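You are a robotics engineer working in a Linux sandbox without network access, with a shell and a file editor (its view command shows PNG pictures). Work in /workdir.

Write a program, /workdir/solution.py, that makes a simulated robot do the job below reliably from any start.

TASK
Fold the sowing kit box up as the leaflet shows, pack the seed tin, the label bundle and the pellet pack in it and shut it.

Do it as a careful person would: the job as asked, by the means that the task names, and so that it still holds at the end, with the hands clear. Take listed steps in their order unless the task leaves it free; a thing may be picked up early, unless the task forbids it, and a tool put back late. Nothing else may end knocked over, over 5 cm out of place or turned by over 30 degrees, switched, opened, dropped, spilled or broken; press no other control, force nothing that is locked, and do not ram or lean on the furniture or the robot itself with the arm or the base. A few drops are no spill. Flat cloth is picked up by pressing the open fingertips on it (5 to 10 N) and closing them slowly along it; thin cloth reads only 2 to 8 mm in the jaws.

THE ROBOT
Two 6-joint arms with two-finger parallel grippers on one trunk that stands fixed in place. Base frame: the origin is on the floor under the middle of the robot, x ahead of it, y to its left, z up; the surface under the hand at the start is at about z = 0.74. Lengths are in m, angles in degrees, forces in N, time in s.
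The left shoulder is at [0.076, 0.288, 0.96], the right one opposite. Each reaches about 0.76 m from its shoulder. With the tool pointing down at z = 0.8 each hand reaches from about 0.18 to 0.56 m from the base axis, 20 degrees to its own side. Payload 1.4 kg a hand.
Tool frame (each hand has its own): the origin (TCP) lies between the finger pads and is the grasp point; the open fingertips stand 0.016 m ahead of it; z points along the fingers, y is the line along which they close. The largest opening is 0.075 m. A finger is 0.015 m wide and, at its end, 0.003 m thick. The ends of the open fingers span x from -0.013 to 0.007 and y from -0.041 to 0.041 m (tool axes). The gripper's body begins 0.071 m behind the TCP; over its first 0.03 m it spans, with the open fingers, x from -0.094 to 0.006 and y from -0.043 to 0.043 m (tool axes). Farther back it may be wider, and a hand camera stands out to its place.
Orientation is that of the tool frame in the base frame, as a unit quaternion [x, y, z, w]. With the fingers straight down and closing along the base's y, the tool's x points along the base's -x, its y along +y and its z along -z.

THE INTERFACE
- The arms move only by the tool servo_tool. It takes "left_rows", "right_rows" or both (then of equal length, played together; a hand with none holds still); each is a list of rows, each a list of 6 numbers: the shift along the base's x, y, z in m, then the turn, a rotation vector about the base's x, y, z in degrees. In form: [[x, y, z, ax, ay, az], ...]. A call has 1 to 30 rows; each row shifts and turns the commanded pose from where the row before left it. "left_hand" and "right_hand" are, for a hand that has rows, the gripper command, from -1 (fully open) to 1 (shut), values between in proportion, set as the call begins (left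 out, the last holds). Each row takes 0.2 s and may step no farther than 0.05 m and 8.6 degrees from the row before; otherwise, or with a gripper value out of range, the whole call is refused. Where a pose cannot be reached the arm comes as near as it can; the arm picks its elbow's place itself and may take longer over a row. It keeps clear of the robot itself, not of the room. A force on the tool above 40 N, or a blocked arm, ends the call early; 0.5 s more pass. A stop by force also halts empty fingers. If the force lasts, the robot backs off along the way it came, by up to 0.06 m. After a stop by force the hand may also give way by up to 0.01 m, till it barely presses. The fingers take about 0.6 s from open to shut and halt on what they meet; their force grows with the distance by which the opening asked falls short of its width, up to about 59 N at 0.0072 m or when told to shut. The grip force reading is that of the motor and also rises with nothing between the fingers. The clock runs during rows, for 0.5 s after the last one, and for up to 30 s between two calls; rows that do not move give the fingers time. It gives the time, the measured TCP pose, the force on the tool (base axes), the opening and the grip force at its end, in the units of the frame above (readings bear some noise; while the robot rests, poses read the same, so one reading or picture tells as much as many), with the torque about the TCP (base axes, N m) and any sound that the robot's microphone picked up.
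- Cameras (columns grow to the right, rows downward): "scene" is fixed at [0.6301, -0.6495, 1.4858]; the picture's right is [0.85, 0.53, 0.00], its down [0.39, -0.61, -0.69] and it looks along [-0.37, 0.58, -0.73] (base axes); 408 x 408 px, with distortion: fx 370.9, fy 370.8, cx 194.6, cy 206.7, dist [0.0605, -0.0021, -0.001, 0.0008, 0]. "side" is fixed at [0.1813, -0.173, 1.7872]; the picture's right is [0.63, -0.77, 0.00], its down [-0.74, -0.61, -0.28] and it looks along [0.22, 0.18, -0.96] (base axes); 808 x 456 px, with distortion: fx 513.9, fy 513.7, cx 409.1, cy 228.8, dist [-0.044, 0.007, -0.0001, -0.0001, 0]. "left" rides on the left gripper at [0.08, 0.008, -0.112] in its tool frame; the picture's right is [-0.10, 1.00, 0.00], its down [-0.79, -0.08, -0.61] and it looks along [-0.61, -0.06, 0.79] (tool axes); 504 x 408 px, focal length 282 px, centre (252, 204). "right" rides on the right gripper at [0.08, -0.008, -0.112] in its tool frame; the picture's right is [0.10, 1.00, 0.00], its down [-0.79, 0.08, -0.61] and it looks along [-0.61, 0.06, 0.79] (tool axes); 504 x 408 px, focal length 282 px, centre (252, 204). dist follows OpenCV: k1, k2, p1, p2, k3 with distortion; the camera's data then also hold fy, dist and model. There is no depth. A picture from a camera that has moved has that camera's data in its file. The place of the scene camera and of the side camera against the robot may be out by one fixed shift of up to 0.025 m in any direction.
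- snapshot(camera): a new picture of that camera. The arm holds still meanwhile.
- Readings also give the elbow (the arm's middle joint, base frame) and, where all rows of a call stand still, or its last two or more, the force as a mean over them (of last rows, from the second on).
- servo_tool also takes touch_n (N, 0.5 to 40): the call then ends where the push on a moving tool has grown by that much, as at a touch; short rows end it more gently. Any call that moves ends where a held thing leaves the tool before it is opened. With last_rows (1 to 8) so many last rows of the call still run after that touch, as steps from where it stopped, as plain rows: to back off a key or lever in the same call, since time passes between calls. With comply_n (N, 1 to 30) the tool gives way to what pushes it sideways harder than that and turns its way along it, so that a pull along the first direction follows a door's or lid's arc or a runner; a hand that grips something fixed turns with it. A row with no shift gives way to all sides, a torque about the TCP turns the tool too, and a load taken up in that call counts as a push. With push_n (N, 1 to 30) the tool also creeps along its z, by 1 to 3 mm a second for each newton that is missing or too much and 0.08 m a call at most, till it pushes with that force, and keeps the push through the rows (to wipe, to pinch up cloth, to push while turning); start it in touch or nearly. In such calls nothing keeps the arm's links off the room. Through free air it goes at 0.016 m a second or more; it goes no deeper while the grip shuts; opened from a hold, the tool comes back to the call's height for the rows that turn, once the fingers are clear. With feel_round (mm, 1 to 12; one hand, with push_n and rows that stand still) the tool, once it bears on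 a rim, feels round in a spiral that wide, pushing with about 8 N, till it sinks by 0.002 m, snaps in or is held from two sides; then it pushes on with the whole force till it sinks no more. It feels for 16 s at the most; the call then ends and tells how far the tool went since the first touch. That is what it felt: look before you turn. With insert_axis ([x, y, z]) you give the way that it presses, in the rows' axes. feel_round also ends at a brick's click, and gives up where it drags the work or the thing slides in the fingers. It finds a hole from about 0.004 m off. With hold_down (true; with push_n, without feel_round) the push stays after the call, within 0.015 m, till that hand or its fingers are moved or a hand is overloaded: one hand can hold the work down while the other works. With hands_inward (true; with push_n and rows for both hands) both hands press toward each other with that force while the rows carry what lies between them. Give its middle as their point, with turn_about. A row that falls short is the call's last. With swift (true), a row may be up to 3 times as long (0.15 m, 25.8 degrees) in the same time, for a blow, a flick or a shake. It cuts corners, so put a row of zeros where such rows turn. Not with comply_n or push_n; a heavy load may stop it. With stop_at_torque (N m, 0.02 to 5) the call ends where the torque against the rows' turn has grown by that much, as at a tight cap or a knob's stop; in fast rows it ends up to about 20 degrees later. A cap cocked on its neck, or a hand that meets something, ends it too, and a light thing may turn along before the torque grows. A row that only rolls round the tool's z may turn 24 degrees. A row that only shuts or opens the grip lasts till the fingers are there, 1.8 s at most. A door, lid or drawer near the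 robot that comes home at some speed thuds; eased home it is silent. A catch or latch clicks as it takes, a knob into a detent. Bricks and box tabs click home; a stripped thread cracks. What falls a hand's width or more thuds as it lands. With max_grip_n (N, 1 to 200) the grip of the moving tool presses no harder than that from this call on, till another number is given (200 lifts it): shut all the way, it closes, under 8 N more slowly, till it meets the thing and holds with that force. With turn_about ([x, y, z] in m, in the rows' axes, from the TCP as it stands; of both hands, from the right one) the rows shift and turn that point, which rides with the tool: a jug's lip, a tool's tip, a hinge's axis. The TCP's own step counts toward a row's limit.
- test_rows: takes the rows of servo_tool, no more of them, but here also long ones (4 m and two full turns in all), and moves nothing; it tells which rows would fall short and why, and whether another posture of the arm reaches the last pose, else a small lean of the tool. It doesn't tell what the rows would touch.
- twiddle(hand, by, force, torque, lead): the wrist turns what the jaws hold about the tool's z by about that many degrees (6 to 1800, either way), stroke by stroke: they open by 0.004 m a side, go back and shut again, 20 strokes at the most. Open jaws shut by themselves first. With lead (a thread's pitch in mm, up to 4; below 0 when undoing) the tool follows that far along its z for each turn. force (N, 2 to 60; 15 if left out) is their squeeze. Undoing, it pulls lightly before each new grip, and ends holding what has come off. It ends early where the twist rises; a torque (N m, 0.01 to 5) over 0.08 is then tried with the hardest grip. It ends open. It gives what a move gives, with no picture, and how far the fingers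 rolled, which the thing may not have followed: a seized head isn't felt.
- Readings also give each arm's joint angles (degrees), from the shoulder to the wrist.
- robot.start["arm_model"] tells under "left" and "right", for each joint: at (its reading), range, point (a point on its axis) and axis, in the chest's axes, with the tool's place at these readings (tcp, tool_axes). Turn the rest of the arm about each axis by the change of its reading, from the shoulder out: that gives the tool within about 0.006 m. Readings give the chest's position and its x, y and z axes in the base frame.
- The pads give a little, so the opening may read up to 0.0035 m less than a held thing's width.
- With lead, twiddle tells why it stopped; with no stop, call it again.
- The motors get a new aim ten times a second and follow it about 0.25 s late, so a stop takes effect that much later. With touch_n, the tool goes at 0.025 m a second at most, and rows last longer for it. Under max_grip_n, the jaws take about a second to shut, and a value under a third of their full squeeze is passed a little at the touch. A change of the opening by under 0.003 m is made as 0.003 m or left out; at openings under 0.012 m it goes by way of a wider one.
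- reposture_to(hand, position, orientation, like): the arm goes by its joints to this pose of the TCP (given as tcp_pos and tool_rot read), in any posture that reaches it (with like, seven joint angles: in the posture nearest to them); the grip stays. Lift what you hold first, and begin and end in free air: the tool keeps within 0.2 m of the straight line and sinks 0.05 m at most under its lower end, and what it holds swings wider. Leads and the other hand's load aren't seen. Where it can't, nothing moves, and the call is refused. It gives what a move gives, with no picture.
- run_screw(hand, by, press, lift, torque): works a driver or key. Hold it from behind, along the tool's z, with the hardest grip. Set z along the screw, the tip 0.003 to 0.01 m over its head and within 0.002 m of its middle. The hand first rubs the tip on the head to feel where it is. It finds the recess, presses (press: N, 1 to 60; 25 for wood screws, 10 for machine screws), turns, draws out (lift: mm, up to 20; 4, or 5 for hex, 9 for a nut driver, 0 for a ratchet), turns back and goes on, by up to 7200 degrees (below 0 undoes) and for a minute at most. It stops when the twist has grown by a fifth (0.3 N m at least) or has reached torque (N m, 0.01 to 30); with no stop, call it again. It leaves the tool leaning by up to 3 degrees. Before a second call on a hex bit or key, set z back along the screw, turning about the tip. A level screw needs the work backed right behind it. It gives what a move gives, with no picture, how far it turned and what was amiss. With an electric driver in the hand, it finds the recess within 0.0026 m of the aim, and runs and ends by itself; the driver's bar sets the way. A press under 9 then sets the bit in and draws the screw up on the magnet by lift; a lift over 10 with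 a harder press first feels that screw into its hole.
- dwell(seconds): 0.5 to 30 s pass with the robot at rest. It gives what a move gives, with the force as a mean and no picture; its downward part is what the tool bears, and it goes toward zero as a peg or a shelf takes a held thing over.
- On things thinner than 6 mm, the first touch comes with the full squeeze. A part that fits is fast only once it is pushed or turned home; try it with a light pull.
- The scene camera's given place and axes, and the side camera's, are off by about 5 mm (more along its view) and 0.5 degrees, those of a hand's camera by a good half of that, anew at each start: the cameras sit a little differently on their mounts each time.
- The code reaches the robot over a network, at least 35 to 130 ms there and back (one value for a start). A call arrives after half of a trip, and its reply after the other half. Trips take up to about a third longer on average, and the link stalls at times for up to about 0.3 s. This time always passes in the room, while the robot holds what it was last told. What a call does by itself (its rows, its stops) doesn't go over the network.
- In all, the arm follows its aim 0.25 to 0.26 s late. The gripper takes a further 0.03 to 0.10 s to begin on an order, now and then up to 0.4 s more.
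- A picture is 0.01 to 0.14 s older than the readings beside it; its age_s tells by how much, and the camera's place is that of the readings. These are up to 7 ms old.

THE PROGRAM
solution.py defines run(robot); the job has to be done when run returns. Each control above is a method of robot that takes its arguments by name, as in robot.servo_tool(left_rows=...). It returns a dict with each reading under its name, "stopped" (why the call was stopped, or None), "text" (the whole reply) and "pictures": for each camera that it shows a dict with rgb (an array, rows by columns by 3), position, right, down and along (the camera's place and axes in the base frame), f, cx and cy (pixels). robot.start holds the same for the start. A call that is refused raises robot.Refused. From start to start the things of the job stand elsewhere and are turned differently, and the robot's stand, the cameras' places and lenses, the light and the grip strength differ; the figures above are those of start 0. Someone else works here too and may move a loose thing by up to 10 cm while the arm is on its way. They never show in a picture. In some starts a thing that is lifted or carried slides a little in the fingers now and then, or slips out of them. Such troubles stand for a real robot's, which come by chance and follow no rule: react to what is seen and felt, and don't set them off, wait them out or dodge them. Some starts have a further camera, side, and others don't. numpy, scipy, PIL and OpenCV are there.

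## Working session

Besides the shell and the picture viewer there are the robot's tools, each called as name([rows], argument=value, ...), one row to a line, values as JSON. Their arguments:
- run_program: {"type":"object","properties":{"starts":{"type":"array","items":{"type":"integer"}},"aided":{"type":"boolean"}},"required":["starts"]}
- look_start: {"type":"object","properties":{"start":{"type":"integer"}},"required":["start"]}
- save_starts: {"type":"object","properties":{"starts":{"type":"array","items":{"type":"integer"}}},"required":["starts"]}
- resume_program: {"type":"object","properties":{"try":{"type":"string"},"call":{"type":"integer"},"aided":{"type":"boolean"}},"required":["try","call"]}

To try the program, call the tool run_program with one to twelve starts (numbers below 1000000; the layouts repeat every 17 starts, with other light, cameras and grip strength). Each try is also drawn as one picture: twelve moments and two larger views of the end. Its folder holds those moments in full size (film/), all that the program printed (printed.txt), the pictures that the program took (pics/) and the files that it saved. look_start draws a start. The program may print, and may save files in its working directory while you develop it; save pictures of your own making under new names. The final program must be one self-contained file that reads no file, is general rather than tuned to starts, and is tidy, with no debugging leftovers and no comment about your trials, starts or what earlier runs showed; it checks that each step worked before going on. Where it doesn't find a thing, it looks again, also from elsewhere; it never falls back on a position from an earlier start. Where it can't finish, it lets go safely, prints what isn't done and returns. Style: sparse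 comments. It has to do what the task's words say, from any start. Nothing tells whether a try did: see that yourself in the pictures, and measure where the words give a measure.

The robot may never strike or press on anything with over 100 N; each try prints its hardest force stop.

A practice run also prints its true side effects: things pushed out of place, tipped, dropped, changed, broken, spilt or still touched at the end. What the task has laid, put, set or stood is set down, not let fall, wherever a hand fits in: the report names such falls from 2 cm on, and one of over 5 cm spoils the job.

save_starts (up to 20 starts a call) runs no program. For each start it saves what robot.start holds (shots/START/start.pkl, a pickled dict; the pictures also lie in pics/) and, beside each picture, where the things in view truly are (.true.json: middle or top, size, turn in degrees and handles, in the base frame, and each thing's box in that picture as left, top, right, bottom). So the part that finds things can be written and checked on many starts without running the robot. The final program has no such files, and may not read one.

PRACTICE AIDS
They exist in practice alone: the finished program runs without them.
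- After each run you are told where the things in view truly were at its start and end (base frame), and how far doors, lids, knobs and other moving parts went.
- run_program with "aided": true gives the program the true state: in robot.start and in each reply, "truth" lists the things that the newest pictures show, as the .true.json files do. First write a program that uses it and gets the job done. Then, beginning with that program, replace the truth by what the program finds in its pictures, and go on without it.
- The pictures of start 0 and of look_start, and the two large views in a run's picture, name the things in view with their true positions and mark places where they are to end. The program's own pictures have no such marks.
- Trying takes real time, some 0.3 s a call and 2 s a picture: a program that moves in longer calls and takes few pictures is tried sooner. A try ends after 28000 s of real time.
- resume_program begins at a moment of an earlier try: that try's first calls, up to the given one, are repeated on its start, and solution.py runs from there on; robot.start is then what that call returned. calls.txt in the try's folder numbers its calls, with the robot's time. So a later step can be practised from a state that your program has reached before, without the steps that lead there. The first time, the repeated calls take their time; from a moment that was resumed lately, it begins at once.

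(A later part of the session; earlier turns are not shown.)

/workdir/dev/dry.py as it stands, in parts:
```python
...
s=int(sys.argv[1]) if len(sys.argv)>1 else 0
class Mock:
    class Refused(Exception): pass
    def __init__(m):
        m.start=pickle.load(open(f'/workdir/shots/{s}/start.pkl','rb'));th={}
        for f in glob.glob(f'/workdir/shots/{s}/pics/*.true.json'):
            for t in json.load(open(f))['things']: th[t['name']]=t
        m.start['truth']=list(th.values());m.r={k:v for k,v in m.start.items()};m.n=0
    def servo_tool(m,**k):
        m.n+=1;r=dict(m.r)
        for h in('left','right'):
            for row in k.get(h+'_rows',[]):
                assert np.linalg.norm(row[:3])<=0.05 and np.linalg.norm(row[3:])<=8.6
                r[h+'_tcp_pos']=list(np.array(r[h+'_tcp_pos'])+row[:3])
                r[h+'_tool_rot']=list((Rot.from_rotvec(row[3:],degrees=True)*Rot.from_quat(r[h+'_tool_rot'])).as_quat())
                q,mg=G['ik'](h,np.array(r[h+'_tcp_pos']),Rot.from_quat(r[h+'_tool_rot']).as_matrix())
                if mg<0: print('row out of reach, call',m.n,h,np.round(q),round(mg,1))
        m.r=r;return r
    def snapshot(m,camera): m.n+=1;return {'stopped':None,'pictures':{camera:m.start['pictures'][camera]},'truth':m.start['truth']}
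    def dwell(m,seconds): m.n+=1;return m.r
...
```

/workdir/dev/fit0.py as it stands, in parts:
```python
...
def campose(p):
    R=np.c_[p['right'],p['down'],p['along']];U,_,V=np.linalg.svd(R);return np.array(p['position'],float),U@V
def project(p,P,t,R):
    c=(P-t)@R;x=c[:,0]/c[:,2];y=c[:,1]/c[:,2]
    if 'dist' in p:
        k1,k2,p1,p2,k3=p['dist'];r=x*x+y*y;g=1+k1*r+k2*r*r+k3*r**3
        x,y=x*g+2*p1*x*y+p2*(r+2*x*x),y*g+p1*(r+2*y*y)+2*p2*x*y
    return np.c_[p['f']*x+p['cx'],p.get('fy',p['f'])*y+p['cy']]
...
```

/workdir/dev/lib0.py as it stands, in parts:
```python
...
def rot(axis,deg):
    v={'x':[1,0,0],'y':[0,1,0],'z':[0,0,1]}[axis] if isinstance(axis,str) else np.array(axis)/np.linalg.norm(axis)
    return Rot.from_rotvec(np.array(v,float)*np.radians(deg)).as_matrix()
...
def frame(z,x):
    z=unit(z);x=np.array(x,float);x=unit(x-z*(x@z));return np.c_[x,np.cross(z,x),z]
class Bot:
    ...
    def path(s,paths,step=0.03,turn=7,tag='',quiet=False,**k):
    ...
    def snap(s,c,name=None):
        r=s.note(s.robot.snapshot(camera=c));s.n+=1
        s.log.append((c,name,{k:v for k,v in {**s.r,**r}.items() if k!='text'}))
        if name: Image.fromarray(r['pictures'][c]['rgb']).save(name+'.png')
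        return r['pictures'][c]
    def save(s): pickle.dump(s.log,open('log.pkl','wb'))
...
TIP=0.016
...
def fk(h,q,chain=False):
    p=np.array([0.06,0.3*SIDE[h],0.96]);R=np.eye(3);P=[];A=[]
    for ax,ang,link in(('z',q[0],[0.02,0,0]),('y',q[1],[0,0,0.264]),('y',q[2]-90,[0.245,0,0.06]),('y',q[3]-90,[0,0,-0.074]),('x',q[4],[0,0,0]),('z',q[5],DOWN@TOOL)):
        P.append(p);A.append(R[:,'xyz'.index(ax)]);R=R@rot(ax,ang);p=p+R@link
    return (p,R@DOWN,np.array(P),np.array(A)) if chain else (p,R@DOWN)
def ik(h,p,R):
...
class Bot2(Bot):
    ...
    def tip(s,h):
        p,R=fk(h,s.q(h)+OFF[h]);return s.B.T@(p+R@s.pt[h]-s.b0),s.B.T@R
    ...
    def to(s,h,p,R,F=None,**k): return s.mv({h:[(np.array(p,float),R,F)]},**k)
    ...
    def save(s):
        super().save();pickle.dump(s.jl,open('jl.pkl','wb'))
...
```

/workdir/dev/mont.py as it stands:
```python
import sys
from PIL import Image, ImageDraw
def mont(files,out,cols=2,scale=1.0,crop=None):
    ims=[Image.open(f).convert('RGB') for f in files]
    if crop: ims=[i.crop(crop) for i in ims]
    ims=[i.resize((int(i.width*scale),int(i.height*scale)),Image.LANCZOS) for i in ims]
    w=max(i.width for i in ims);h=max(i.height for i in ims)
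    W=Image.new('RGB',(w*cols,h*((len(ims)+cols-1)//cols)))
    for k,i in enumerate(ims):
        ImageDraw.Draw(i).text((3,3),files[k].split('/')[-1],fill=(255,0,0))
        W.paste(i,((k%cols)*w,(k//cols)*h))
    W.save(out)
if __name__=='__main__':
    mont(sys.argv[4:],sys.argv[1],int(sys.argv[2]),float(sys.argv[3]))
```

View /workdir/pics/m.png

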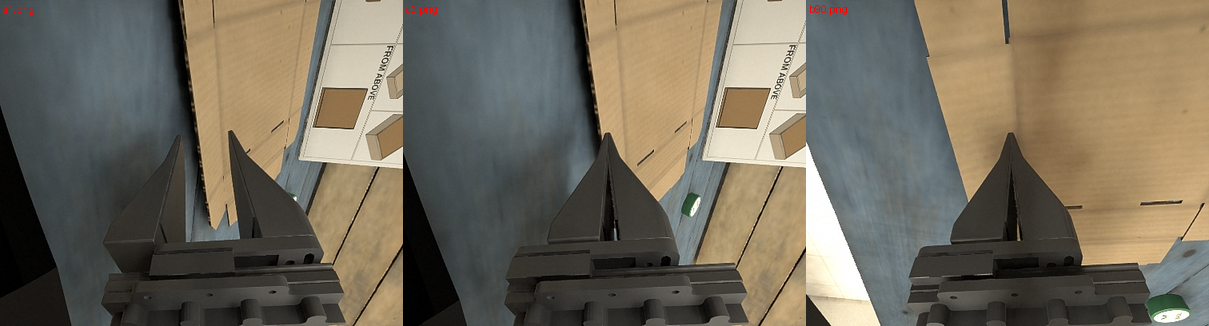

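```bash
cd /workdir; sed -n 2,4p runs/012_start0/out.txt | cut -c130-900; python - <<'EOF'
exec(open('dev/lib0.py').read())
Rt=lambda a:frame([-np.sin(np.radians(a)),0,-np.cos(np.radians(a))],[0,1,0])
B=rot('z',17);b0=np.array([0.413,0.092,0.74])
for p,a in (([-0.156,0.02,0.056],-47),([-0.145,0.02,0.045],-47),([-0.103,0.024,0.016],-28),([-0.108,0.02,0.016],-50)):
    R=B@Rt(a);t=b0+B@p-R@[0,0,TIP];q,m=ik('left',t,R);pp,RR,P,A=fk('left',q,True);print(q,m,P[2:],sep='\n')
EOF
```

```text
ached as far as the arm can': "row 8 (row 8: the arm would meet the robot's body; short by 0.006 m and 3.0 degrees)"}
oached as far as the arm can': "row 1 (row 1: the arm would meet the robot's body; short by 0.008 m and 0.0 degrees)"}
proached as far as the arm can': "row 4 (row 4: the arm would meet the robot's body; short by 0.004 m and 0.0 degrees)"}
[-75.2062  32.475  119.6268  30.2622  46.9545   3.2331]
41.045523953870386
[[ 0.1013  0.1436  1.1827]
 [ 0.1441 -0.0185  0.9943]
 [ 0.1433 -0.0155  0.9203]
 [ 0.1433 -0.0155  0.9203]]
[-73.2747  33.9334 120.7131  25.6481  46.9993   0.4028]
41.00070612188605
[[ 0.1082  0.1397  1.179 ]
 [ 0.154  -0.0127  0.9833]
 [ 0.1539 -0.0123  0.9093]
 [ 0.1539 -0.0123  0.9093]]
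[-57.6907  32.3139 121.3216  18.3731  26.9243 -17.2251]
53.67835523327837
[[0.1461 0.1638 1.1831]
 [0.233  0.0264 0.9902]
 [0.2385 0.0177 0.917 ]
 [0.2385 0.0177 0.917 ]]
[-67.8988  39.8547 122.7677  11.3288  49.7303  -7.9066]
38.269700519235755
[[ 0.1312  0.1247  1.1627]
 [ 0.1803  0.0039  0.9468]
 [ 0.1832 -0.0034  0.8732]
 [ 0.1832 -0.0034  0.8732]]
```

```bash
cd /workdir; cat >> dev/lib0.py <<'EOF'
def grip(w): return float(np.clip(1-2*w/0.075,-1,1))
def pointing(az,lean,xdir):
    a,l=np.radians([az,lean]);return frame([np.cos(a)*np.sin(l),np.sin(a)*np.sin(l),-np.cos(l)],xdir)
def track(b,h,p,R,off,n=2,gain=0.8,lim=0.05,**k):
    for i in range(n):
        b.to(h,np.array(p)+off,R,**k)
        e=p-b.tip(h)[0];off=off+gain*e
        if np.linalg.norm(off)>lim: off*=lim/np.linalg.norm(off)
        if np.linalg.norm(e)<0.002: break
    return off
EOF
cat > dev/e4.py <<'EOF'
def run(robot):
    b=Bot2(robot)
    Rt=lambda a:frame([-np.sin(np.radians(a)),0,-np.cos(np.radians(a))],[0,1,0])
    Y=0.03
    C=np.array([-0.0815,Y,0.0015])
    def on(th,r,n=0):
        t=np.radians(th);return C+r*np.array([-np.cos(t),0,np.sin(t)])-n*np.array([np.sin(t),0,np.cos(t)])
    b.to('left',[-0.10,Y,0.12],Rt(0),left_hand=1,max_grip_n=20)
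    b.to('left',[-0.145,Y,0.05],Rt(-25))
    Rr=pointing(135,40,[1,1,0])
    b.to('right',[0.0,-0.1,0.15],Rr,right_hand=1,max_grip_n=20)
    b.to('right',[-0.02,-0.05,0.01],Rr)
    b.to('right',[-0.02,-0.05,0.002],Rr,[0,0,-3],step=0.005)
    b.to('right',[-0.02,-0.05,0.003],Rr,[0,0,-18],step=0.01)
    b.to('left',[-0.140,Y,0.005],Rt(-25),step=0.01)
    b.to('left',[-0.126,Y,0.005],Rt(-25),step=0.005)
    b.snap('left','a1')
    off=np.zeros(3);done=18
    for top in (60,90,110,130,150):
        off=np.zeros(3)
        for th in list(np.arange(b.truth['left side']['now']+10,top-4,12))+[top]:
            a=min(-25+max(th-45,0)*0.5,0)
            r=0.036
            off=track(b,'left',on(th,r,0.004+0.012*max(np.sin(np.radians(90+a-th)),0)),Rt(a),off,n=2,tag='%d'%th,step=0.006,turn=3)
        b.snap('left','b%d'%top)
        for th in (top-20,top*0.4+10,top*0.4-8):
            a=min(-25+max(th-45,0)*0.5,0)
            b.to('left',on(th,r,0.004+0.012*max(np.sin(np.radians(90+a-th)),0)),Rt(a),tag='back',step=0.01)
    b.to('left',[-0.145,Y,0.1],Rt(0))
    b.save()
EOF
cat dev/lib0.py dev/e4.py > solution.py; python dev/dry.py 0
```

```text
!! reach right [ 0.   -0.1   0.15] [  24.   75.   14.  118.   31. -135.] -30.1
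row out of reach, call 3 right [ 15.  21.  81.  88.   0. -40.] -0.4
row out of reach, call 3 right [ 16.  25.  77.  91.   1. -46.] -2.6
row out of reach, call 3 right [ 16.  29.  73.  93.   3. -53.] -4.9
row out of reach, call 3 right [ 17.  33.  69.  95.   4. -60.] -7.2
row out of reach, call 3 right [ 18.  37.  65.  98.   6. -67.] -9.5
row out of reach, call 3 right [ 18.  41.  61. 100.   8. -73.] -11.8
row out of reach, call 3 right [ 19.  45.  57. 102.  10. -79.] -14.0
row out of reach, call 3 right [ 19.  48.  53. 104.  13. -86.] -16.1
row out of reach, call 3 right [ 20.  52.  48. 106.  15. -92.] -18.1
row out of reach, call 3 right [ 20.  55.  44. 108.  18. -98.] -19.9
row out of reach, call 3 right [  21.   59.   40.  109.   21. -105.] -21.5
row out of reach, call 3 right [  21.   62.   35.  111.   24. -111.] -23.0
row out of reach, call 3 right [  22.   65.   30.  112.   27. -118.] -24.3
row out of reach, call 3 right [  23.   69.   25.  114.   30. -125.] -25.6
row out of reach, call 3 right [  24.   75.   14.  117.   33. -133.] -29.3
!! reach right [-0.02 -0.05  0.01] [  30.   75.   45.   84.   33. -142.] -23.7
row out of reach, call 4 right [  25.   69.   32.  104.   33. -134.] -16.2
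row out of reach, call 4 right [  26.   69.   39.   97.   34. -135.] -17.1
row out of reach, call 4 right [  27.   70.   42.   92.   34. -136.] -18.4
row out of reach, call 4 right [  29.   72.   44.   87.   35. -138.] -19.7
row out of reach, call 4 right [  30.   75.   45.   83.   35. -139.] -21.1
!! reach right [-0.02  -0.05   0.002] [  30.   76.   45.   83.   33. -142.] -23.7
row out of reach, call 5 right [  30.   75.   45.   83.   35. -139.] -21.2
row out of reach, call 5 right [  30.   76.   45.   82.   35. -139.] -21.3
row out of reach, call 5 right [  30.   76.   45.   82.   34. -139.] -21.4
row out of reach, call 5 right [  30.   77.   45.   82.   34. -139.] -21.5
row out of reach, call 5 right [  30.   77.   45.   81.   33. -140.] -21.6
!! reach right [-0.02  -0.05   0.003] [  30.   76.   45.   83.   33. -142.] -23.7
row out of reach, call 6 right [  30.   77.   45.   81.   32. -140.] -21.8
row out of reach, call 6 right [  30.   78.   46.   80.   31. -140.] -22.1
row out of reach, call 6 right [  30.   78.   46.   79.   30. -140.] -22.4
row out of reach, call 6 right [  30.   79.   46.   79.   28. -141.] -22.7
row out of reach, call 6 right [  30.   80.   47.   78.   27. -141.] -23.0
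row out of reach, call 6 right [  30.   80.   47.   78.   26. -141.] -23.3
row out of reach, call 6 right [  30.   81.   47.   77.   25. -142.] -23.6
row out of reach, call 6 right [  30.   82.   47.   77.   24. -142.] -24.0
dry ok, calls 76
```

resume_program(try="runs/011_start0", call=23, aided=true)

```text
start 0: the program ran to its end; ended at 148 s after 85 calls; force stops 0; side effects: none; picture: runs/013_start0/film.png
truly, at the start (base frame, m): sowing kit box middle [0.406, 0.093, 0.741], turned 16.0 degrees; seed tin middle [0.613, -0.158, 0.75], turned 118.0 degrees; sowing kit box inside top [0.406, 0.094, 0.743], turned 16.0 degrees; label bundle middle [0.431, -0.2, 0.749], turned -17.0 degrees; pellet pack middle [0.342, -0.332, 0.75], turned -178.0 degrees; sowing kit box left side middle [0.305, 0.063, 0.741], turned to -0.0 degrees (shut 90.0, open 0.0); sowing kit box left back ear middle [0.277, 0.159, 0.741], turned to 0.0 degrees (shut 90.0, open 0.0); sowing kit box left front ear middle [0.334, -0.036, 0.741], turned to -0.0 degrees (shut 90.0, open 0.0); sowing kit box back wall middle [0.378, 0.189, 0.741], turned to -0.0 degrees (shut 90.0, open 0.0); sowing kit box front wall middle [0.435, -0.004, 0.741], turned to -0.0 degrees (shut 90.0, open 0.0); sowing kit box wall top middle [0.442, -0.03, 0.741], turned to -0.0 degrees (shut 90.0, open 0.0); sowing kit box inner wall middle [0.45, -0.056, 0.741], turned to 0.0 degrees (shut 90.0, open 0.0); sowing kit box right side middle [0.508, 0.122, 0.741], turned to -0.0 degrees (shut 90.0, open 0.0); sowing kit box left lid wing middle [0.258, 0.257, 0.741], turned to 0.0 degrees (shut 90.0, open 0.0); sowing kit box lid middle [0.351, 0.281, 0.741], turned to 0.0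 degrees (shut 90.0, open 0.0); sowing kit box right back ear middle [0.479, 0.218, 0.741], turned to 0.0 degrees (shut 90.0, open 0.0)
truly, at the end (base frame, m): sowing kit box middle [0.426, 0.097, 0.741], turned 17.0 degrees; seed tin middle [0.613, -0.158, 0.75], turned 118.0 degrees; sowing kit box inside top [0.425, 0.098, 0.743], turned 17.0 degrees; label bundle middle [0.431, -0.2, 0.749], turned -17.0 degrees; pellet pack middle [0.342, -0.332, 0.75], turned -178.0 degrees; sowing kit box left front ear middle [0.355, -0.032, 0.747], turned to 0.0 degrees (shut 90.0, open 0.0); sowing kit box front wall middle [0.455, 0.0, 0.742], turned to 0.2 degrees (shut 90.0, open 0.0); sowing kit box wall top middle [0.463, -0.026, 0.742], turned to -0.1 degrees (shut 90.0, open 0.0); sowing kit box inner wall middle [0.471, -0.052, 0.742], turned to -0.0 degrees (shut 90.0, open 0.0); sowing kit box left side middle [0.325, 0.066, 0.747], turned to 13.9 degrees (shut 90.0, open 0.0); sowing kit box left back ear middle [0.297, 0.162, 0.747], turned to 0.2 degrees (shut 90.0, open 0.0); sowing kit box right front ear middle [0.556, 0.029, 0.742], turned to 0.2 degrees (shut 90.0, open 0.0); sowing kit box right side middle [0.527, 0.127, 0.742], turned to 0.0 degrees (shut 90.0, open 0.0); sowing kit box back wall middle [0.397, 0.193, 0.741], turned to 0.0 degrees (shut 90.0, open 0.0); sowing kit box left lid wing middle [0.277, 0.26, 0.742], turned to 0.7 degrees (shut 90.0, open 0.0); sowing kit box lid middle [0.369, 0.284, 0.741], turned to -0.0 degrees (shut 90.0, open 0.0)
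truly, parts that move: sowing kit box left side turns from 90 (shut) to 0 (open) degrees: -0 at the start, -0 to 17.6 on the way, 13.9 at the end; sowing kit box left back ear turns from 90 (shut) to 0 (open) degrees: 0 at the start, 0 to 0.3 on the way, 0.2 at the end; sowing kit box left front ear turns from 90 (shut) to 0 (open) degrees: -0 at the start, -0 to -0 on the way, 0 at the end; sowing kit box back wall turns from 90 (shut) to 0 (open) degrees: -0 at the start, -0 to 2.5 on the way, 0 at the end; sowing kit box front wall turns from 90 (shut) to 0 (open) degrees: -0 at the start, -0 to 0.2 on the way, 0.2 at the end; sowing kit box wall top turns from 90 (shut) to 0 (open) degrees: -0 at the start, -0.1 to -0 on the way, -0.1 at the end; sowing kit box inner wall turns from 90 (shut) to 0 (open) degrees: 0 at the start, 0 to 0 on the way, -0 at the end; sowing kit box right side turns from 90 (shut) to 0 (open) degrees: -0 at the start, -0 to -0 on the way, 0 at the end
!! reach right [ 0.   -0.1   0.15] [  24.   75.   14.  118.   30. -134.] -30.3
!! reach right [-0.02 -0.05  0.01] [  30.   79.   37.   88.   33. -140.] -22.5
!! reach right [-0.02  -0.05   0.002] [  30.   80.   37.   87.   33. -140.] -22.5
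!! reach right [-0.02  -0.05   0.003] [  30.   80.   37.   87.   33. -140.] -22.5
```

```bash
cd /workdir; cut -c1-150 runs/013_start0/out.txt | sed -n '1,16p'; python dev/mont.py pics/m.png 3 0.8 runs/013_start0/{a1,b60}.png; sed -i "s/if mg<0: print('row out of reach, call',m.n,h,np.round(q),round(mg,1))/if mg<0 and (m.n,h) not in seen: seen.add((m.n,h));print('row out of reach, call',m.n,h,np.round(q),round(mg,1))/; s/^class Mock:/seen=set()\nclass Mock:/" dev/dry.py
```

```text
#1  L[-99.5 31.6 120.8] e[0.5 1.6 0.8] [0 0 -0] F[0.0 -0.1 -0.4] w39  | LS=18 | box [0 0 1] 17.0 0 
#2  L[-145.0 29.0 53.1] e[-0.0 -1.0 3.1] [-0 0 -0] F[1.0 0.1 -2.2] w16  | LS=18 | box [0 0 1] 17.0 0 
#3  R[-166.7 -258.8 225.4] e[-166.7 -158.8 75.4] [8 -35 86] F[0.0 0.0 0.0] w54  | LS=18 | box [0 0 1] 17.0 0 {'right hand out of reach, approached as 
#4  R[-111.4 -177.6 139.6] e[-91.4 -127.6 129.6] [5 -22 52] F[0.0 0.0 0.0] w27  | LS=18 | box [0 0 1] 17.0 0 {'right hand out of reach, approached as 
#6  R[-50.6 -95.6 34.5] e[-30.6 -45.6 32.5] [1 -7 17] F[0.0 0.0 0.0] w0  | LS=18 | box [0 0 1] 17.0 0 {'right hand out of reach, approached as far as 
#7  R[-51.3 -95.1 30.8] e[-31.3 -45.1 27.8] [1 -6 17] F[0.0 0.0 0.0] w0  | LS=18 | box [0 0 1] 17.0 0 {'right hand out of reach, approached as far as 
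#8  L[-140.8 28.2 8.6] e[-0.8 -1.8 3.6] [-0 -0 -0] F[1.4 0.0 -3.1] w0  | LS=18 | box [0 0 1] 17.0 0 
#9  L[-126.8 30.6 8.2] e[-0.8 0.6 3.2] [0 -0 0] F[1.3 -0.2 -2.8] w0  | LS=18 | box [1 1 1] 17.0 0 
#11 27 L[-120.2 31.1 9.0] e[-1.5 1.1 0.9] [0 0 0] F[0.7 -0.2 -1.3] w0  | LS=18 | box [8 1 1] 17.0 0 
#12 27 L[-118.4 29.2 9.7] e[-1.0 0.0 2.3] [0 0 0] F[1.2 -0.2 -2.3] w0  | LS=18 | box [9 0 2] 18.0 0 
#13 39 L[-115.5 30.6 14.5] e[-1.4 0.8 -0.9] [1 0 -0] F[0.1 -0.3 -0.1] w0  | LS=18 | box [14 1 1] 17.0 0 
#14 39 L[-115.0 30.6 16.9] e[-1.2 1.3 -0.8] [1 0 -0] F[0.1 -0.3 -0.1] w0  | LS=18 | box [15 1 2] 18.0 0 
#15 51 L[-110.1 30.1 25.8] e[-1.5 1.3 0.1] [0 -0 0] F[0.2 -0.2 -0.6] w0  | LS=18 | box [15 1 2] 18.0 0 
#16 60 L[-105.7 30.1 29.4] e[-1.9 1.4 -0.1] [0 -0 0] F[0.1 -0.0 -0.2] w0  | LS=18 | box [15 1 2] 18.0 0 
#18 back L[-115.1 29.1 20.2] e[-0.2 -0.9 2.5] [-0 0 0] F[1.2 0.0 -2.0] w0  | LS=18 | box [15 1 2] 18.0 0 
#19 back L[-117.4 29.0 15.8] e[-0.4 -1.0 2.6] [-0 0 -0] F[1.1 0.1 -2.0] w0  | LS=17 | box [15 1 2] 18.0 0 
```

View /workdir/pics/m.png

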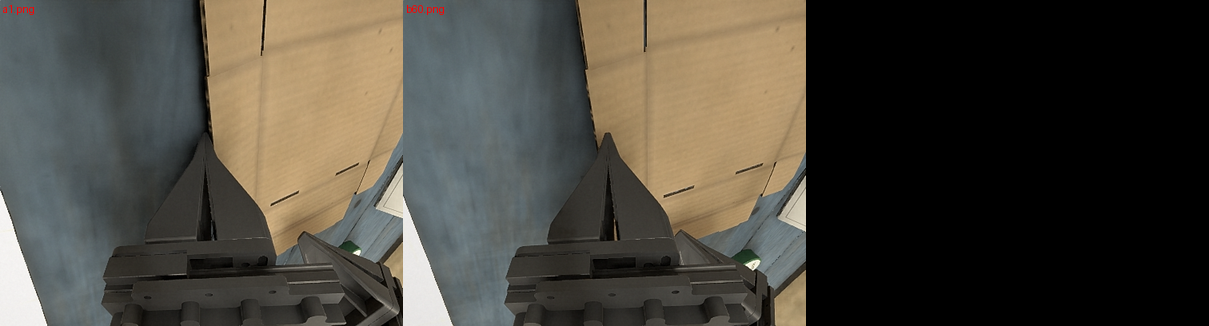

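```bash
cd /workdir; sed -i "s/Rr=pointing(135,40,\[1,1,0\])/Rr=tool(80,30)/; s/\[0.0,-0.1,0.15\]/[-0.01,-0.1,0.10]/; s/-0.02,-0.05/-0.01,-0.05/g; s/b.to('left',\[-0.10,Y,0.12\],Rt(0),left_hand=1,max_grip_n=20)/b.to('left',[-0.10,Y,0.12],Rt(0),left_hand=1,max_grip_n=200)/; s/right_hand=1,max_grip_n=20/right_hand=1/" dev/e4.py; cat dev/lib0.py dev/e4.py > solution.py; python dev/dry.py 0
```

```text
dry ok, calls 76
```

resume_program(try="runs/011_start0", call=23, aided=true)

```text
start 0: the program ran to its end; ended at 154 s after 104 calls; force stops 0; side effects: kit box is still touched; picture: runs/014_start0/film.png
truly, at the start (base frame, m): sowing kit box middle [0.406, 0.093, 0.741], turned 16.0 degrees; seed tin middle [0.613, -0.158, 0.75], turned 118.0 degrees; sowing kit box inside top [0.406, 0.094, 0.743], turned 16.0 degrees; label bundle middle [0.431, -0.2, 0.749], turned -17.0 degrees; pellet pack middle [0.342, -0.332, 0.75], turned -178.0 degrees; sowing kit box left side middle [0.305, 0.063, 0.741], turned to -0.0 degrees (shut 90.0, open 0.0); sowing kit box left back ear middle [0.277, 0.159, 0.741], turned to 0.0 degrees (shut 90.0, open 0.0); sowing kit box left front ear middle [0.334, -0.036, 0.741], turned to -0.0 degrees (shut 90.0, open 0.0); sowing kit box back wall middle [0.378, 0.189, 0.741], turned to -0.0 degrees (shut 90.0, open 0.0); sowing kit box front wall middle [0.435, -0.004, 0.741], turned to -0.0 degrees (shut 90.0, open 0.0); sowing kit box wall top middle [0.442, -0.03, 0.741], turned to -0.0 degrees (shut 90.0, open 0.0); sowing kit box inner wall middle [0.45, -0.056, 0.741], turned to 0.0 degrees (shut 90.0, open 0.0); sowing kit box right side middle [0.508, 0.122, 0.741], turned to -0.0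 degrees (shut 90.0, open 0.0); sowing kit box left lid wing middle [0.258, 0.257, 0.741], turned to 0.0 degrees (shut 90.0, open 0.0); sowing kit box lid middle [0.351, 0.281, 0.741], turned to 0.0 degrees (shut 90.0, open 0.0); sowing kit box right back ear middle [0.479, 0.218, 0.741], turned to 0.0 degrees (shut 90.0, open 0.0)
truly, at the end (base frame, m): sowing kit box middle [0.423, 0.095, 0.741], turned 12.0 degrees; seed tin middle [0.613, -0.158, 0.75], turned 118.0 degrees; sowing kit box inside top [0.423, 0.096, 0.743], turned 12.0 degrees; label bundle middle [0.431, -0.2, 0.749], turned -17.0 degrees; pellet pack middle [0.342, -0.332, 0.75], turned -178.0 degrees; sowing kit box front wall middle [0.445, -0.004, 0.742], turned to 0.2 degrees (shut 90.0, open 0.0); sowing kit box left side middle [0.323, 0.073, 0.754], turned to 30.1 degrees (shut 90.0, open 0.0); sowing kit box wall top middle [0.45, -0.031, 0.742], turned to -0.1 degrees (shut 90.0, open 0.0); sowing kit box inner wall middle [0.456, -0.057, 0.742], turned to -0.0 degrees (shut 90.0, open 0.0); sowing kit box left front ear middle [0.345, -0.027, 0.753], turned to -0.0 degrees (shut 90.0, open 0.0); sowing kit box left back ear middle [0.302, 0.171, 0.754], turned to 0.2 degrees (shut 90.0, open 0.0); sowing kit box right front ear middle [0.548, 0.017, 0.742], turned to 0.2 degrees (shut 90.0, open 0.0); sowing kit box right side middle [0.527, 0.117, 0.742], turned to 0.0 degrees (shut 90.0, open 0.0); sowing kit box back wall middle [0.402, 0.193, 0.741], turned to -0.0 degrees (shut 90.0, open 0.0); sowing kit box right back ear middle [0.505, 0.215, 0.742], turned to 0.0 degrees (shut 90.0, open 0.0); sowing kit box left lid wing middle [0.288, 0.269, 0.742], turned to 0.0 degrees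 (shut 90.0, open 0.0)
truly, parts that move: sowing kit box left side turns from 90 (shut) to 0 (open) degrees: -0 at the start, -0 to 56.3 on the way, 30.1 at the end; sowing kit box left back ear turns from 90 (shut) to 0 (open) degrees: 0 at the start, 0 to 0.3 on the way, 0.2 at the end; sowing kit box left front ear turns from 90 (shut) to 0 (open) degrees: -0 at the start, -0 to -0 on the way, -0 at the end; sowing kit box back wall turns from 90 (shut) to 0 (open) degrees: -0 at the start, -0.1 to -0 on the way, -0 at the end; sowing kit box front wall turns from 90 (shut) to 0 (open) degrees: -0 at the start, -0 to 0.2 on the way, 0.2 at the end; sowing kit box wall top turns from 90 (shut) to 0 (open) degrees: -0 at the start, -0.1 to -0 on the way, -0.1 at the end; sowing kit box inner wall turns from 90 (shut) to 0 (open) degrees: 0 at the start, 0 to 0 on the way, -0 at the end; sowing kit box right side turns from 90 (shut) to 0 (open) degrees: -0 at the start, -0 to -0 on the way, 0 at the end
```

```bash
cd /workdir; cut -c1-150 runs/014_start0/out.txt | sed 's/ \[[-0-9 ]*\] F/ F/'
```

```text
#1  L[-99.9 29.6 120.6] e[0.1 -0.4 0.6] F[0.2 -0.1 -0.5] w0  | LS=18 | box [0 0 1] 17.0 0 
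#2  L[-145.0 28.7 52.7] e[-0.0 -1.3 2.7] F[0.9 -0.0 -2.0] w0  | LS=18 | box [0 0 1] 17.0 0 
#3  R[-10.1 -101.2 101.2] e[-0.1 -1.2 1.2] F[-0.1 0.3 -0.4] w0  | LS=18 | box [0 0 1] 17.0 0 
#4  R[-9.2 -49.5 12.8] e[0.8 0.5 2.8] F[-0.1 0.0 -0.7] w0  | LS=18 | box [0 0 1] 17.0 0 
#5  R[-13.1 -52.3 5.6] e[-3.1 -2.3 3.6] F[0.7 1.1 -5.0] w0  | LS=18 | box [0 0 1] 17.0 0 
#6  R[-16.0 -54.0 2.2] e[-6.0 -4.0 -0.8] F[0.6 1.3 -18.8] w0  | LS=18 | box [0 0 1] 17.0 0 
#7  L[-141.2 27.9 8.8] e[-1.2 -2.1 3.8] F[1.6 0.0 -3.4] w0  | LS=18 | box [0 0 1] 17.0 0 
#8  L[-126.5 30.1 8.1] e[-0.5 0.1 3.1] F[1.0 -0.0 -2.5] w0  | LS=18 | box [0 0 1] 17.0 0 
#10 27 L[-126.4 30.4 7.4] e[-7.7 0.4 -0.7] F[2.2 0.0 -1.8] w0  | LS=16 | box [0 0 1] 17.0 0 
#11 27 L[-126.6 30.4 6.3] e[-14.1 0.7 -2.4] F[4.0 0.1 -2.6] w0  | LS=15 | box [0 0 1] 17.0 0 
#12 39 L[-123.5 31.0 12.7] e[-20.9 1.7 -6.7] F[5.0 -0.0 -1.6] w0  | LS=23 | box [1 1 1] 17.0 0 
#13 39 L[-118.9 33.5 15.4] e[-23.0 5.0 -7.7] F[5.3 -0.2 -1.3] w0  | LS=27 | box [3 0 1] 15.0 0 
#14 51 L[-114.8 33.8 22.3] e[-27.3 8.1 -10.0] F[4.5 -0.1 0.7] w0  | LS=37 | box [3 0 1] 15.0 0 
#15 51 L[-114.8 33.8 22.3] e[-31.3 11.2 -12.2] F[0.0 0.0 0.0] w0  | LS=37 | box [3 0 1] 15.0 0 {'left hand out of reach, approached as far as
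#16 60 L[-114.7 33.9 22.3] e[-39.8 14.3 -18.8] F[0.0 0.0 0.0] w0  | LS=37 | box [3 0 1] 15.0 0 {'left hand out of reach, approached as far as
#17 60 L[-114.7 33.9 22.3] e[-47.3 17.5 -24.4] F[0.0 0.0 0.0] w0  | LS=37 | box [3 0 1] 15.0 0 {'left hand out of reach, approached as far as
#19 back L[-114.8 33.8 20.2] e[0.1 3.8 2.5] F[1.1 -0.5 -1.9] w0  | LS=34 | box [4 -0 1] 15.0 0 
#20 back L[-116.9 33.6 15.8] e[0.1 3.6 2.6] F[1.2 -0.5 -2.1] w0  | LS=28 | box [4 -0 1] 15.0 0 
#21 back L[-119.2 34.9 4.1] e[0.5 4.9 5.2] F[1.8 -0.6 -4.0] w0  | LS=13 | box [6 -1 1] 14.0 0 
#22 23 L[-118.8 34.9 4.6] e[0.5 4.9 0.0] F[0.1 -0.7 -0.1] w0  | LS=13 | box [6 -1 1] 14.0 0 
#23 23 L[-119.1 34.8 4.5] e[0.6 8.7 -0.1] F[-0.0 -0.9 0.2] w0  | LS=13 | box [6 -1 1] 14.0 0 
#24 35 L[-117.3 34.6 10.3] e[0.0 12.4 -3.8] F[-0.9 -1.6 2.2] w0  | LS=20 | box [6 -1 1] 14.0 0 
#25 35 L[-115.9 34.7 13.7] e[0.9 16.1 -3.3] F[-1.2 -2.0 2.3] w0  | LS=24 | box [6 -1 1] 14.0 0 
#26 47 L[-111.2 34.6 22.6] e[1.4 19.8 -3.2] F[-1.5 -2.5 2.1] w0  | LS=36 | box [6 -1 1] 14.0 0 
#27 47 L[-110.2 33.8 24.9] e[2.9 22.6 -0.8] F[-1.3 -2.9 1.0] w0  | LS=39 | box [6 -1 1] 14.0 0 
#28 59 L[-108.5 33.7 26.7] e[-0.2 25.6 -3.5] F[0.0 0.0 0.0] w0  | LS=42 | box [6 -1 1] 14.0 0 {'left hand out of reach, approached as far as 
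#29 59 L[-108.6 33.7 26.6] e[-2.6 28.5 -5.4] F[0.0 0.0 0.0] w0  | LS=42 | box [6 -1 1] 14.0 0 {'left hand out of reach, approached as far as 
#30 71 L[-108.6 33.7 26.7] e[-12.2 31.5 -12.0] F[0.0 0.0 0.0] w0  | LS=42 | box [6 -1 1] 14.0 0 {'left hand out of reach, approached as far 
#31 71 L[-108.6 33.6 26.7] e[-20.5 34.3 -17.7] F[0.0 0.0 0.0] w0  | LS=42 | box [6 -1 1] 14.0 0 {'left hand out of reach, approached as far 
#32 83 L[-108.5 33.5 26.7] e[-36.9 37.1 -26.3] F[0.0 0.0 0.0] w0  | LS=42 | box [6 -1 1] 14.0 0 {'left hand out of reach, approached as far
#33 83 L[-108.5 33.5 26.7] e[-48.7 36.7 -32.1] F[0.0 0.0 0.0] w0  | LS=42 | box [6 -1 1] 14.0 0 {'left hand out of reach, approached as far
#34 90 L[-108.5 33.5 26.7] e[-57.6 31.2 -34.0] F[0.0 0.0 0.0] w0  | LS=42 | box [6 -1 1] 14.0 0 {'left hand out of reach, approached as far
#35 90 L[-108.5 33.4 26.7] e[-61.5 25.5 -33.9] F[0.0 0.0 0.0] w0  | LS=42 | box [6 -1 1] 14.0 0 {'left hand out of reach, approached as far
#37 back L[-108.4 33.4 26.7] e[-9.4 3.4 -6.7] F[0.0 0.0 0.0] w0  | LS=42 | box [6 -1 1] 14.0 0 {'left hand out of reach, approached as far a
#38 back L[-111.4 31.5 20.8] e[0.9 1.5 -1.1] F[-0.4 -0.3 0.8] w0  | LS=35 | box [7 -1 1] 14.0 0 
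#39 back L[-115.8 27.6 11.6] e[2.8 -2.4 3.1] F[-0.1 0.4 -1.0] w0  | LS=24 | box [7 -1 1] 14.0 0 
#40 34 L[-115.6 27.7 11.7] e[1.3 -2.3 -1.9] F[-1.5 0.5 2.2] w0  | LS=24 | box [7 -1 1] 14.0 0 
#41 34 L[-114.3 26.9 14.6] e[3.6 -4.9 -0.5] F[-1.8 0.7 1.9] w0  | LS=28 | box [7 -1 1] 14.0 0 
#42 46 L[-110.1 26.4 20.9] e[5.0 -7.9 -1.9] F[-2.9 1.1 3.5] w0  | LS=38 | box [7 -1 1] 14.0 0 
#43 46 L[-109.7 26.2 22.6] e[7.0 -11.0 -1.2] F[-3.2 1.4 3.8] w0  | LS=39 | box [7 -1 1] 14.0 0 
#44 58 L[-107.1 25.2 27.7] e[5.6 -15.0 -2.2] F[-2.2 1.9 3.8] w0  | LS=46 | box [7 -1 2] 14.0 0 
#45 58 L[-105.4 25.1 30.5] e[6.4 -18.9 -0.2] F[-1.6 2.1 2.5] w0  | LS=49 | box [7 -1 2] 14.0 0 
#46 70 L[-104.3 25.1 31.3] e[0.7 -22.8 -2.8] F[0.0 0.0 0.0] w0  | LS=51 | box [7 -1 2] 14.0 0 {'left hand out of reach, approached as far as
#47 70 L[-97.5 32.1 40.5] e[3.0 -19.7 4.5] F[0.8 2.2 -2.2] w0  | LS=56 | box [9 -1 1] 13.0 0 
#48 82 L[-97.3 32.0 40.5] e[-4.1 -18.2 7.0] F[0.0 0.0 0.0] w0  | LS=56 | box [9 -1 1] 13.0 0 {'left hand out of reach, approached as far as
#49 82 L[-97.3 32.1 40.5] e[-9.6 -16.5 10.0] F[0.0 0.0 0.0] w0  | LS=56 | box [9 -1 1] 13.0 0 {'left hand out of reach, approached as far a
#50 94 L[-97.2 32.1 40.5] e[-22.8 -14.8 12.0] F[0.0 0.0 0.0] w0  | LS=56 | box [9 -1 1] 13.0 0 {'left hand out of reach, approached as far 
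#51 94 L[-97.2 32.2 40.5] e[-34.4 -13.0 14.2] F[0.0 0.0 0.0] w0  | LS=56 | box [9 -1 1] 13.0 0 {'left hand out of reach, approached as far 
#52 110 L[-97.2 32.2 40.5] e[-55.7 -11.3 17.4] F[0.0 0.0 0.0] w0  | LS=56 | box [9 -1 1] 13.0 0 {'left hand out of reach, approached as far
#53 110 L[-97.1 32.3 40.5] e[-70.6 -8.4 19.0] F[0.0 0.0 0.0] w0  | LS=56 | box [9 -1 1] 12.0 0 {'left hand out of reach, approached as far 
#55 back L[-97.0 32.3 40.5] e[-11.5 2.3 3.0] F[0.0 0.0 0.0] w0  | LS=56 | box [9 -1 1] 12.0 0 {'left hand out of reach, approached as far a
#56 back L[-105.7 32.6 33.1] e[2.8 2.6 6.7] F[1.0 -0.2 -3.8] w0  | LS=43 | box [9 -1 1] 12.0 0 
#57 back L[-113.0 33.2 22.5] e[3.4 3.2 7.8] F[1.7 -0.5 -4.7] w0  | LS=28 | box [9 -1 1] 12.0 0 
#58 37 L[-113.1 33.3 22.0] e[2.6 3.3 5.8] F[1.2 -0.4 -3.5] w0  | LS=27 | box [9 -1 1] 12.0 0 
#59 37 L[-114.5 33.4 18.1] e[3.3 6.0 6.6] F[1.1 -0.6 -3.6] w0  | LS=23 | box [9 -1 1] 12.0 0 
#60 49 L[-112.2 33.3 22.4] e[1.4 8.6 4.5] F[0.9 -1.1 -3.0] w0  | LS=28 | box [9 -1 1] 12.0 0 
#61 49 L[-111.6 33.4 23.5] e[0.7 11.4 4.2] F[0.9 -1.3 -2.9] w0  | LS=30 | box [10 -1 1] 12.0 0 
#62 61 L[-110.1 33.3 26.3] e[-5.1 14.0 0.4] F[0.0 0.0 0.0] w0  | LS=34 | box [10 -1 1] 12.0 0 {'left hand out of reach, approached as far as
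#63 61 L[-110.1 33.3 26.3] e[-9.8 16.7 -2.8] F[0.0 0.0 0.0] w0  | LS=34 | box [10 -1 1] 12.0 0 {'left hand out of reach, approached as far a
#64 73 L[-110.0 33.3 26.3] e[-22.2 19.4 -10.4] F[0.0 0.0 0.0] w0  | LS=34 | box [10 -0 1] 12.0 0 {'left hand out of reach, approached as far
#65 73 L[-109.9 33.4 26.3] e[-32.9 22.1 -17.0] F[0.0 0.0 0.0] w0  | LS=34 | box [10 -0 1] 12.0 0 {'left hand out of reach, approached as far
#66 85 L[-109.9 33.4 26.3] e[-52.1 24.9 -26.2] F[0.0 0.0 0.0] w0  | LS=34 | box [10 -0 1] 12.0 0 {'left hand out of reach, approached as fa
#67 85 L[-109.8 33.4 26.3] e[-62.5 24.0 -31.3] F[0.0 0.0 0.0] w0  | LS=34 | box [10 -0 1] 12.0 0 {'left hand out of reach, approached as fa
#68 97 L[-109.8 33.4 26.3] e[-71.4 20.3 -32.5] F[0.0 0.0 0.0] w0  | LS=34 | box [10 -0 1] 12.0 0 {'left hand out of reach, approached as fa
#69 97 L[-109.8 33.4 26.3] e[-73.1 16.5 -31.6] F[0.0 0.0 0.0] w0  | LS=34 | box [10 -0 1] 12.0 0 {'left hand out of reach, approached as fa
#70 109 L[-109.7 33.5 26.4] e[-81.5 14.0 -29.9] F[0.0 0.0 0.0] w0  | LS=34 | box [10 -0 1] 12.0 0 {'left hand out of reach, approached as f
#71 109 L[-109.7 33.5 26.4] e[-82.9 11.7 -27.6] F[0.0 0.0 0.0] w0  | LS=34 | box [10 -0 1] 12.0 0 {'left hand out of reach, approached as f
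#72 121 L[-109.7 33.5 26.4] e[-90.8 10.3 -23.7] F[0.0 0.0 0.0] w0  | LS=34 | box [10 -0 1] 12.0 0 {'left hand out of reach, approached as f
#73 121 L[-109.6 33.4 26.4] e[-91.7 9.1 -20.7] F[0.0 0.0 0.0] w0  | LS=34 | box [10 -0 1] 12.0 0 {'left hand out of reach, approached as fa
#74 130 L[-109.6 33.4 26.4] e[-96.7 8.3 -16.4] F[0.0 0.0 0.0] w0  | LS=34 | box [10 -0 1] 12.0 0 {'left hand out of reach, approached as fa
#75 130 L[-109.6 33.5 26.4] e[-97.2 7.8 -13.9] F[0.0 0.0 0.0] w0  | LS=34 | box [10 -0 1] 12.0 0 {'left hand out of reach, approached as fa
#77 back L[-109.6 33.5 26.4] e[-36.6 3.5 -10.3] F[0.0 0.0 0.0] w0  | LS=34 | box [10 -0 1] 12.0 0 {'left hand out of reach, approached as f
#78 back L[-109.5 33.5 26.4] e[-5.4 3.5 -3.9] F[0.0 0.0 0.0] w0  | LS=34 | box [10 -0 1] 12.0 0 {'left hand out of reach, approached as far a
#79 back L[-111.7 33.3 22.2] e[1.5 3.3 1.7] F[0.3 -0.5 -0.9] w0  | LS=28 | box [10 -0 1] 12.0 0 
#80 38 L[-112.7 32.9 19.7] e[3.0 2.9 3.4] F[0.5 -0.5 -1.8] w0  | LS=26 | box [10 -0 1] 12.0 0 
#81 38 L[-112.6 32.3 16.6] e[5.5 4.6 3.1] F[-0.6 -0.6 -0.6] w0  | LS=25 | box [10 -0 1] 12.0 0 
#82 50 L[-110.7 32.1 20.8] e[4.6 6.3 -0.4] F[-1.9 -0.9 1.4] w0  | LS=30 | box [10 -0 1] 12.0 0 
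#83 50 L[-109.6 31.4 23.6] e[5.5 7.2 -0.4] F[-2.0 -1.1 1.4] w0  | LS=34 | box [10 -0 1] 12.0 0 
#84 62 L[-107.0 30.9 27.3] e[2.3 7.9 -3.3] F[0.0 0.0 0.0] w0  | LS=40 | box [10 -0 1] 12.0 0 {'left hand out of reach, approached as far as t
#85 62 L[-106.4 30.6 28.4] e[0.5 8.3 -4.6] F[0.0 0.0 0.0] w0  | LS=40 | box [10 -0 1] 12.0 0 {'left hand out of reach, approached as far as t
#86 74 L[-106.4 30.6 28.4] e[-9.1 8.8 -10.5] F[0.0 0.0 0.0] w0  | LS=40 | box [10 -0 1] 12.0 0 {'left hand out of reach, approached as far as
#87 74 L[-106.4 30.6 28.4] e[-17.2 9.4 -15.5] F[0.0 0.0 0.0] w0  | LS=40 | box [10 -0 1] 12.0 0 {'left hand out of reach, approached as far a
#88 86 L[-106.4 30.6 28.5] e[-33.7 9.9 -22.9] F[0.0 0.0 0.0] w0  | LS=40 | box [10 -0 1] 12.0 0 {'left hand out of reach, approached as far 
#89 86 L[-106.4 30.6 28.5] e[-48.5 10.4 -29.8] F[0.0 0.0 0.0] w0  | LS=40 | box [10 -0 1] 12.0 0 {'left hand out of reach, approached as far
#90 98 L[-106.3 30.6 28.5] e[-67.5 10.2 -35.2] F[0.0 0.0 0.0] w0  | LS=40 | box [10 -0 1] 12.0 0 {'left hand out of reach, approached as far
#91 98 L[-106.3 30.6 28.5] e[-69.6 7.6 -32.6] F[0.0 0.0 0.0] w0  | LS=40 | box [10 -0 1] 12.0 0 {'left hand out of reach, approached as far 
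#92 110 L[-106.3 30.6 28.5] e[-78.3 5.9 -29.6] F[0.0 0.0 0.0] w0  | LS=40 | box [10 -0 1] 12.0 0 {'left hand out of reach, approached as far
#93 110 L[-106.4 30.5 28.5] e[-79.9 4.2 -26.3] F[0.0 0.0 0.0] w0  | LS=41 | box [10 -0 1] 12.0 0 {'left hand out of reach, approached as far
#94 122 L[-106.4 30.5 28.5] e[-87.9 3.2 -21.5] F[0.0 0.0 0.0] w0  | LS=41 | box [10 -0 1] 12.0 0 {'left hand out of reach, approached as far
#95 122 L[-106.4 30.5 28.5] e[-89.0 2.4 -18.0] F[0.0 0.0 0.0] w0  | LS=41 | box [10 -0 1] 12.0 0 {'left hand out of reach, approached as far
#96 134 L[-106.3 30.5 28.5] e[-95.9 1.9 -11.8] F[0.0 0.0 0.0] w0  | LS=41 | box [10 -0 1] 12.0 0 {'left hand out of reach, approached as far
#97 134 L[-106.3 30.5 28.5] e[-96.5 1.5 -8.2] F[0.0 0.0 0.0] w0  | LS=41 | box [10 -0 1] 12.0 0 {'left hand out of reach, approached as far 
#98 150 L[-106.3 30.5 28.5] e[-103.7 1.3 1.1] F[0.0 0.0 0.0] w0  | LS=41 | box [10 -0 1] 12.0 0 {'left hand out of reach, approached as far 
#99 150 L[-106.3 30.5 28.5] e[-103.9 1.1 5.5] F[0.0 0.0 0.0] w0  | LS=41 | box [10 -0 1] 12.0 0 {'left hand out of reach, approached as far 
#101 back L[-106.3 30.5 28.5] e[-44.8 0.5 -3.1] F[0.0 0.0 0.0] w0  | LS=41 | box [10 -0 1] 12.0 0 {'left hand out of reach, approached as fa
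#102 back L[-106.3 30.5 28.6] e[-7.2 0.5 -4.8] F[0.0 0.0 0.0] w0  | LS=41 | box [10 -0 1] 12.0 0 {'left hand out of reach, approached as far 
#103 back L[-108.0 29.7 26.1] e[1.5 -0.3 0.8] F[0.1 -0.0 -0.2] w0  | LS=37 | box [10 -0 1] 12.0 0 
#104  L[-114.3 16.7 61.3] e[30.7 -13.3 -38.7] F[0.0 0.0 0.0] w0  | LS=30 | box [10 -0 1] 12.0 0 {'left hand out of reach, approached as far
```

```bash
cd /workdir; grep -o "row [0-9]*: [^;]*;" runs/014_start0/out.txt | cut -d: -f2 | sort | uniq -c; cat dev/fit0.py; sed -n 1,30p dev/fit1.py; python - <<'EOF'
import json,glob,numpy as np
for s in range(17):
    th={}
    for f in glob.glob(f'shots/{s}/pics/*.true.json'):
        for t in json.load(open(f))['things']: th[t['name']]=t
    o=[(k,t.get('centre'),t.get('size'),t.get('yaw')) for k,t in th.items() if not k.startswith('sowing kit box') and k not in('seed tin','label bundle','pellet pack')]
    print(s,o)
EOF
```

```text
     55  the arm would meet the other arm;
import sys,pickle,json;sys.path.insert(0,'dev')
from lib0 import *
from scipy.ndimage import map_coordinates,gaussian_filter
def campose(p):
    R=np.c_[p['right'],p['down'],p['along']];U,_,V=np.linalg.svd(R);return np.array(p['position'],float),U@V
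def project(p,P,t,R):
    c=(P-t)@R;x=c[:,0]/c[:,2];y=c[:,1]/c[:,2]
    if 'dist' in p:
        k1,k2,p1,p2,k3=p['dist'];r=x*x+y*y;g=1+k1*r+k2*r*r+k3*r**3
        x,y=x*g+2*p1*x*y+p2*(r+2*x*x),y*g+p1*(r+2*y*y)+2*p2*x*y
    return np.c_[p['f']*x+p['cx'],p.get('fy',p['f'])*y+p['cy']]
def ortho(p,t,R,bp,res=0.00025,z=0.743,X=(-0.15,0.15),Y=(-0.2,0.33)):
    xs=np.arange(*X,res);ys=np.arange(*Y,res)
    Yg,Xg=np.meshgrid(ys,xs)
    P=np.c_[Xg.ravel(),Yg.ravel(),np.zeros(Xg.size)]@rot('z',np.degrees(bp[2])).T+[bp[0],bp[1],z]
    uv=project(p,P,t,R)-0.5
    uv[((P-t)@R)[:,2]<0.01]=-10
    return cv2.remap(p['rgb'],uv[:,0].reshape(Xg.shape).astype('f4'),uv[:,1].reshape(Xg.shape).astype('f4'),cv2.INTER_CUBIC)
if __name__=='__main__':
    L=pickle.load(open('runs/003_start0/log.pkl','rb'));bp=json.load(open('dev/poses.json'))[0]
    out=[]
    for c,n,r in L:
        if n in('side','l01'):
            p=r['pictures'][c];o=ortho(p,*campose(p),bp,res=0.000333)
            for x in np.arange(-0.14,0.15,0.02): cv2.line(o,(0,int(round((x+0.15)/0.000333))),(2000,int(round((x+0.15)/0.000333))),(255,255,255) if abs(x)>1e-6 else (255,0,0),1)
            for y in np.arange(-0.18,0.33,0.02): cv2.line(o,(int(round((y+0.2)/0.000333)),0),(int(round((y+0.2)/0.000333)),2000),(255,255,255) if abs(y)>1e-6 else (255,0,0),1)
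            out.append(o)
    Image.fromarray(np.vstack(out)).save('pics/m.png')
import sys;sys.path.insert(0,'dev')
from fit0 import *
HALF=np.array([(0,-179),(29,-179),(30,-181.5),(62,-181.5),(63,-179),(77,-179),(79.5,-131.5),(79.5,-128),(82.5,-128),(82.5,-75),(85,-75),(85,-135),(118,-135),(129,-115),(129,-74),(131,-74),(131,74),(129,74),(129,110),(118,130),(85,130),(85,75),(81,75),(81,127),(78,127),(78,132),(86,134.5),(95,141),(104,151),(112,163),(118,176),(118,247),(79,262),(79,269),(74,269),(61,310),(0,310)])/1e3
SLOT=np.array([(28,-73),(28,-69),(64,-69),(64,-73)])/1e3
def segs(H,S):
    out=[]
    for poly,closed in((H,0),(S,1)):
        n=len(poly)
        for i in range(n-1+closed):
            a,b=poly[i],poly[(i+1)%n]
            out.append((a,b));out.append((b*[-1,1],a*[-1,1]))
    return out
def samples(H,S,step=0.004):
    P=[];N=[];I=[]
    for k,(a,b) in enumerate(segs(H,S)):
        L=np.linalg.norm(b-a)
        if L<0.006: continue
        d=(b-a)/L;n=max(1,int((L-0.004)/step))
        for t in (np.arange(n)+0.5)/n:
            P.append(a+d*(0.002+t*(L-0.004)));N.append([d[1],-d[0]]);I.append(k)
    return np.array(P),np.array(N),np.array(I)
def measure(p,t,R,P,N,rng):
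    rgb=p['rgb'].astype('f4')
    # t,R camera in box frame (z=0 table)
    z=np.where(((t[:2]-P)*N).sum(1)>0,0.0,TH)
    P3=np.c_[P,z]
    uv=project(p,P3,t,R);T=project(p,P3+np.c_[-N[:,1],N[:,0],0*z]*1e-3,t,R)-uv
    n=np.c_[T[:,1],-T[:,0]];n/=np.linalg.norm(n,axis=1)[:,None]
    o=project(p,P3+np.c_[N,0*z]*1e-3,t,R)-uv;n*=np.sign((o*n).sum(1))[:,None]
    s=np.arange(-rng-3,rng+3.01,0.5)
0 []
1 []
2 []
3 []
4 []
5 []
6 []
7 []
8 []
9 []
10 []
11 []
12 []
13 []
14 []
15 []
16 []
```

```bash
cd /workdir; cat > dev/top.py <<'EOF'
import sys;sys.path.insert(0,'dev')
from fit0 import *
res=0.0035
tiles=[]
for s in range(17):
    st=pickle.load(open(f'shots/{s}/start.pkl','rb'));p=st['pictures']['side'];t,R=campose(p)
    xs=np.arange(0.95,0.0,-res);ys=np.arange(0.7,-0.5,-res)
    Y,X=np.meshgrid(ys,xs);P=np.c_[X.ravel(),Y.ravel(),np.full(X.size,0.74)]
    uv=project(p,P,t,R)-0.5
    o=cv2.remap(p['rgb'],uv[:,0].reshape(X.shape).astype('f4'),uv[:,1].reshape(X.shape).astype('f4'),cv2.INTER_LINEAR)
    for x in (0.2,0.4,0.6):
        for y in (-0.3,0,0.3): cv2.circle(o,(int((0.7-y)/res),int((0.95-x)/res)),2,(255,0,0),-1)
    cv2.putText(o,str(s),(4,18),0,0.6,(255,255,0),2);tiles.append(o)
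tiles+= [tiles[0]*0]*3
Image.fromarray(np.vstack([np.hstack(tiles[i*5:i*5+5]) for i in range(4)])).save('pics/m.png')
EOF
python dev/top.py
```

```text
(no output)
```

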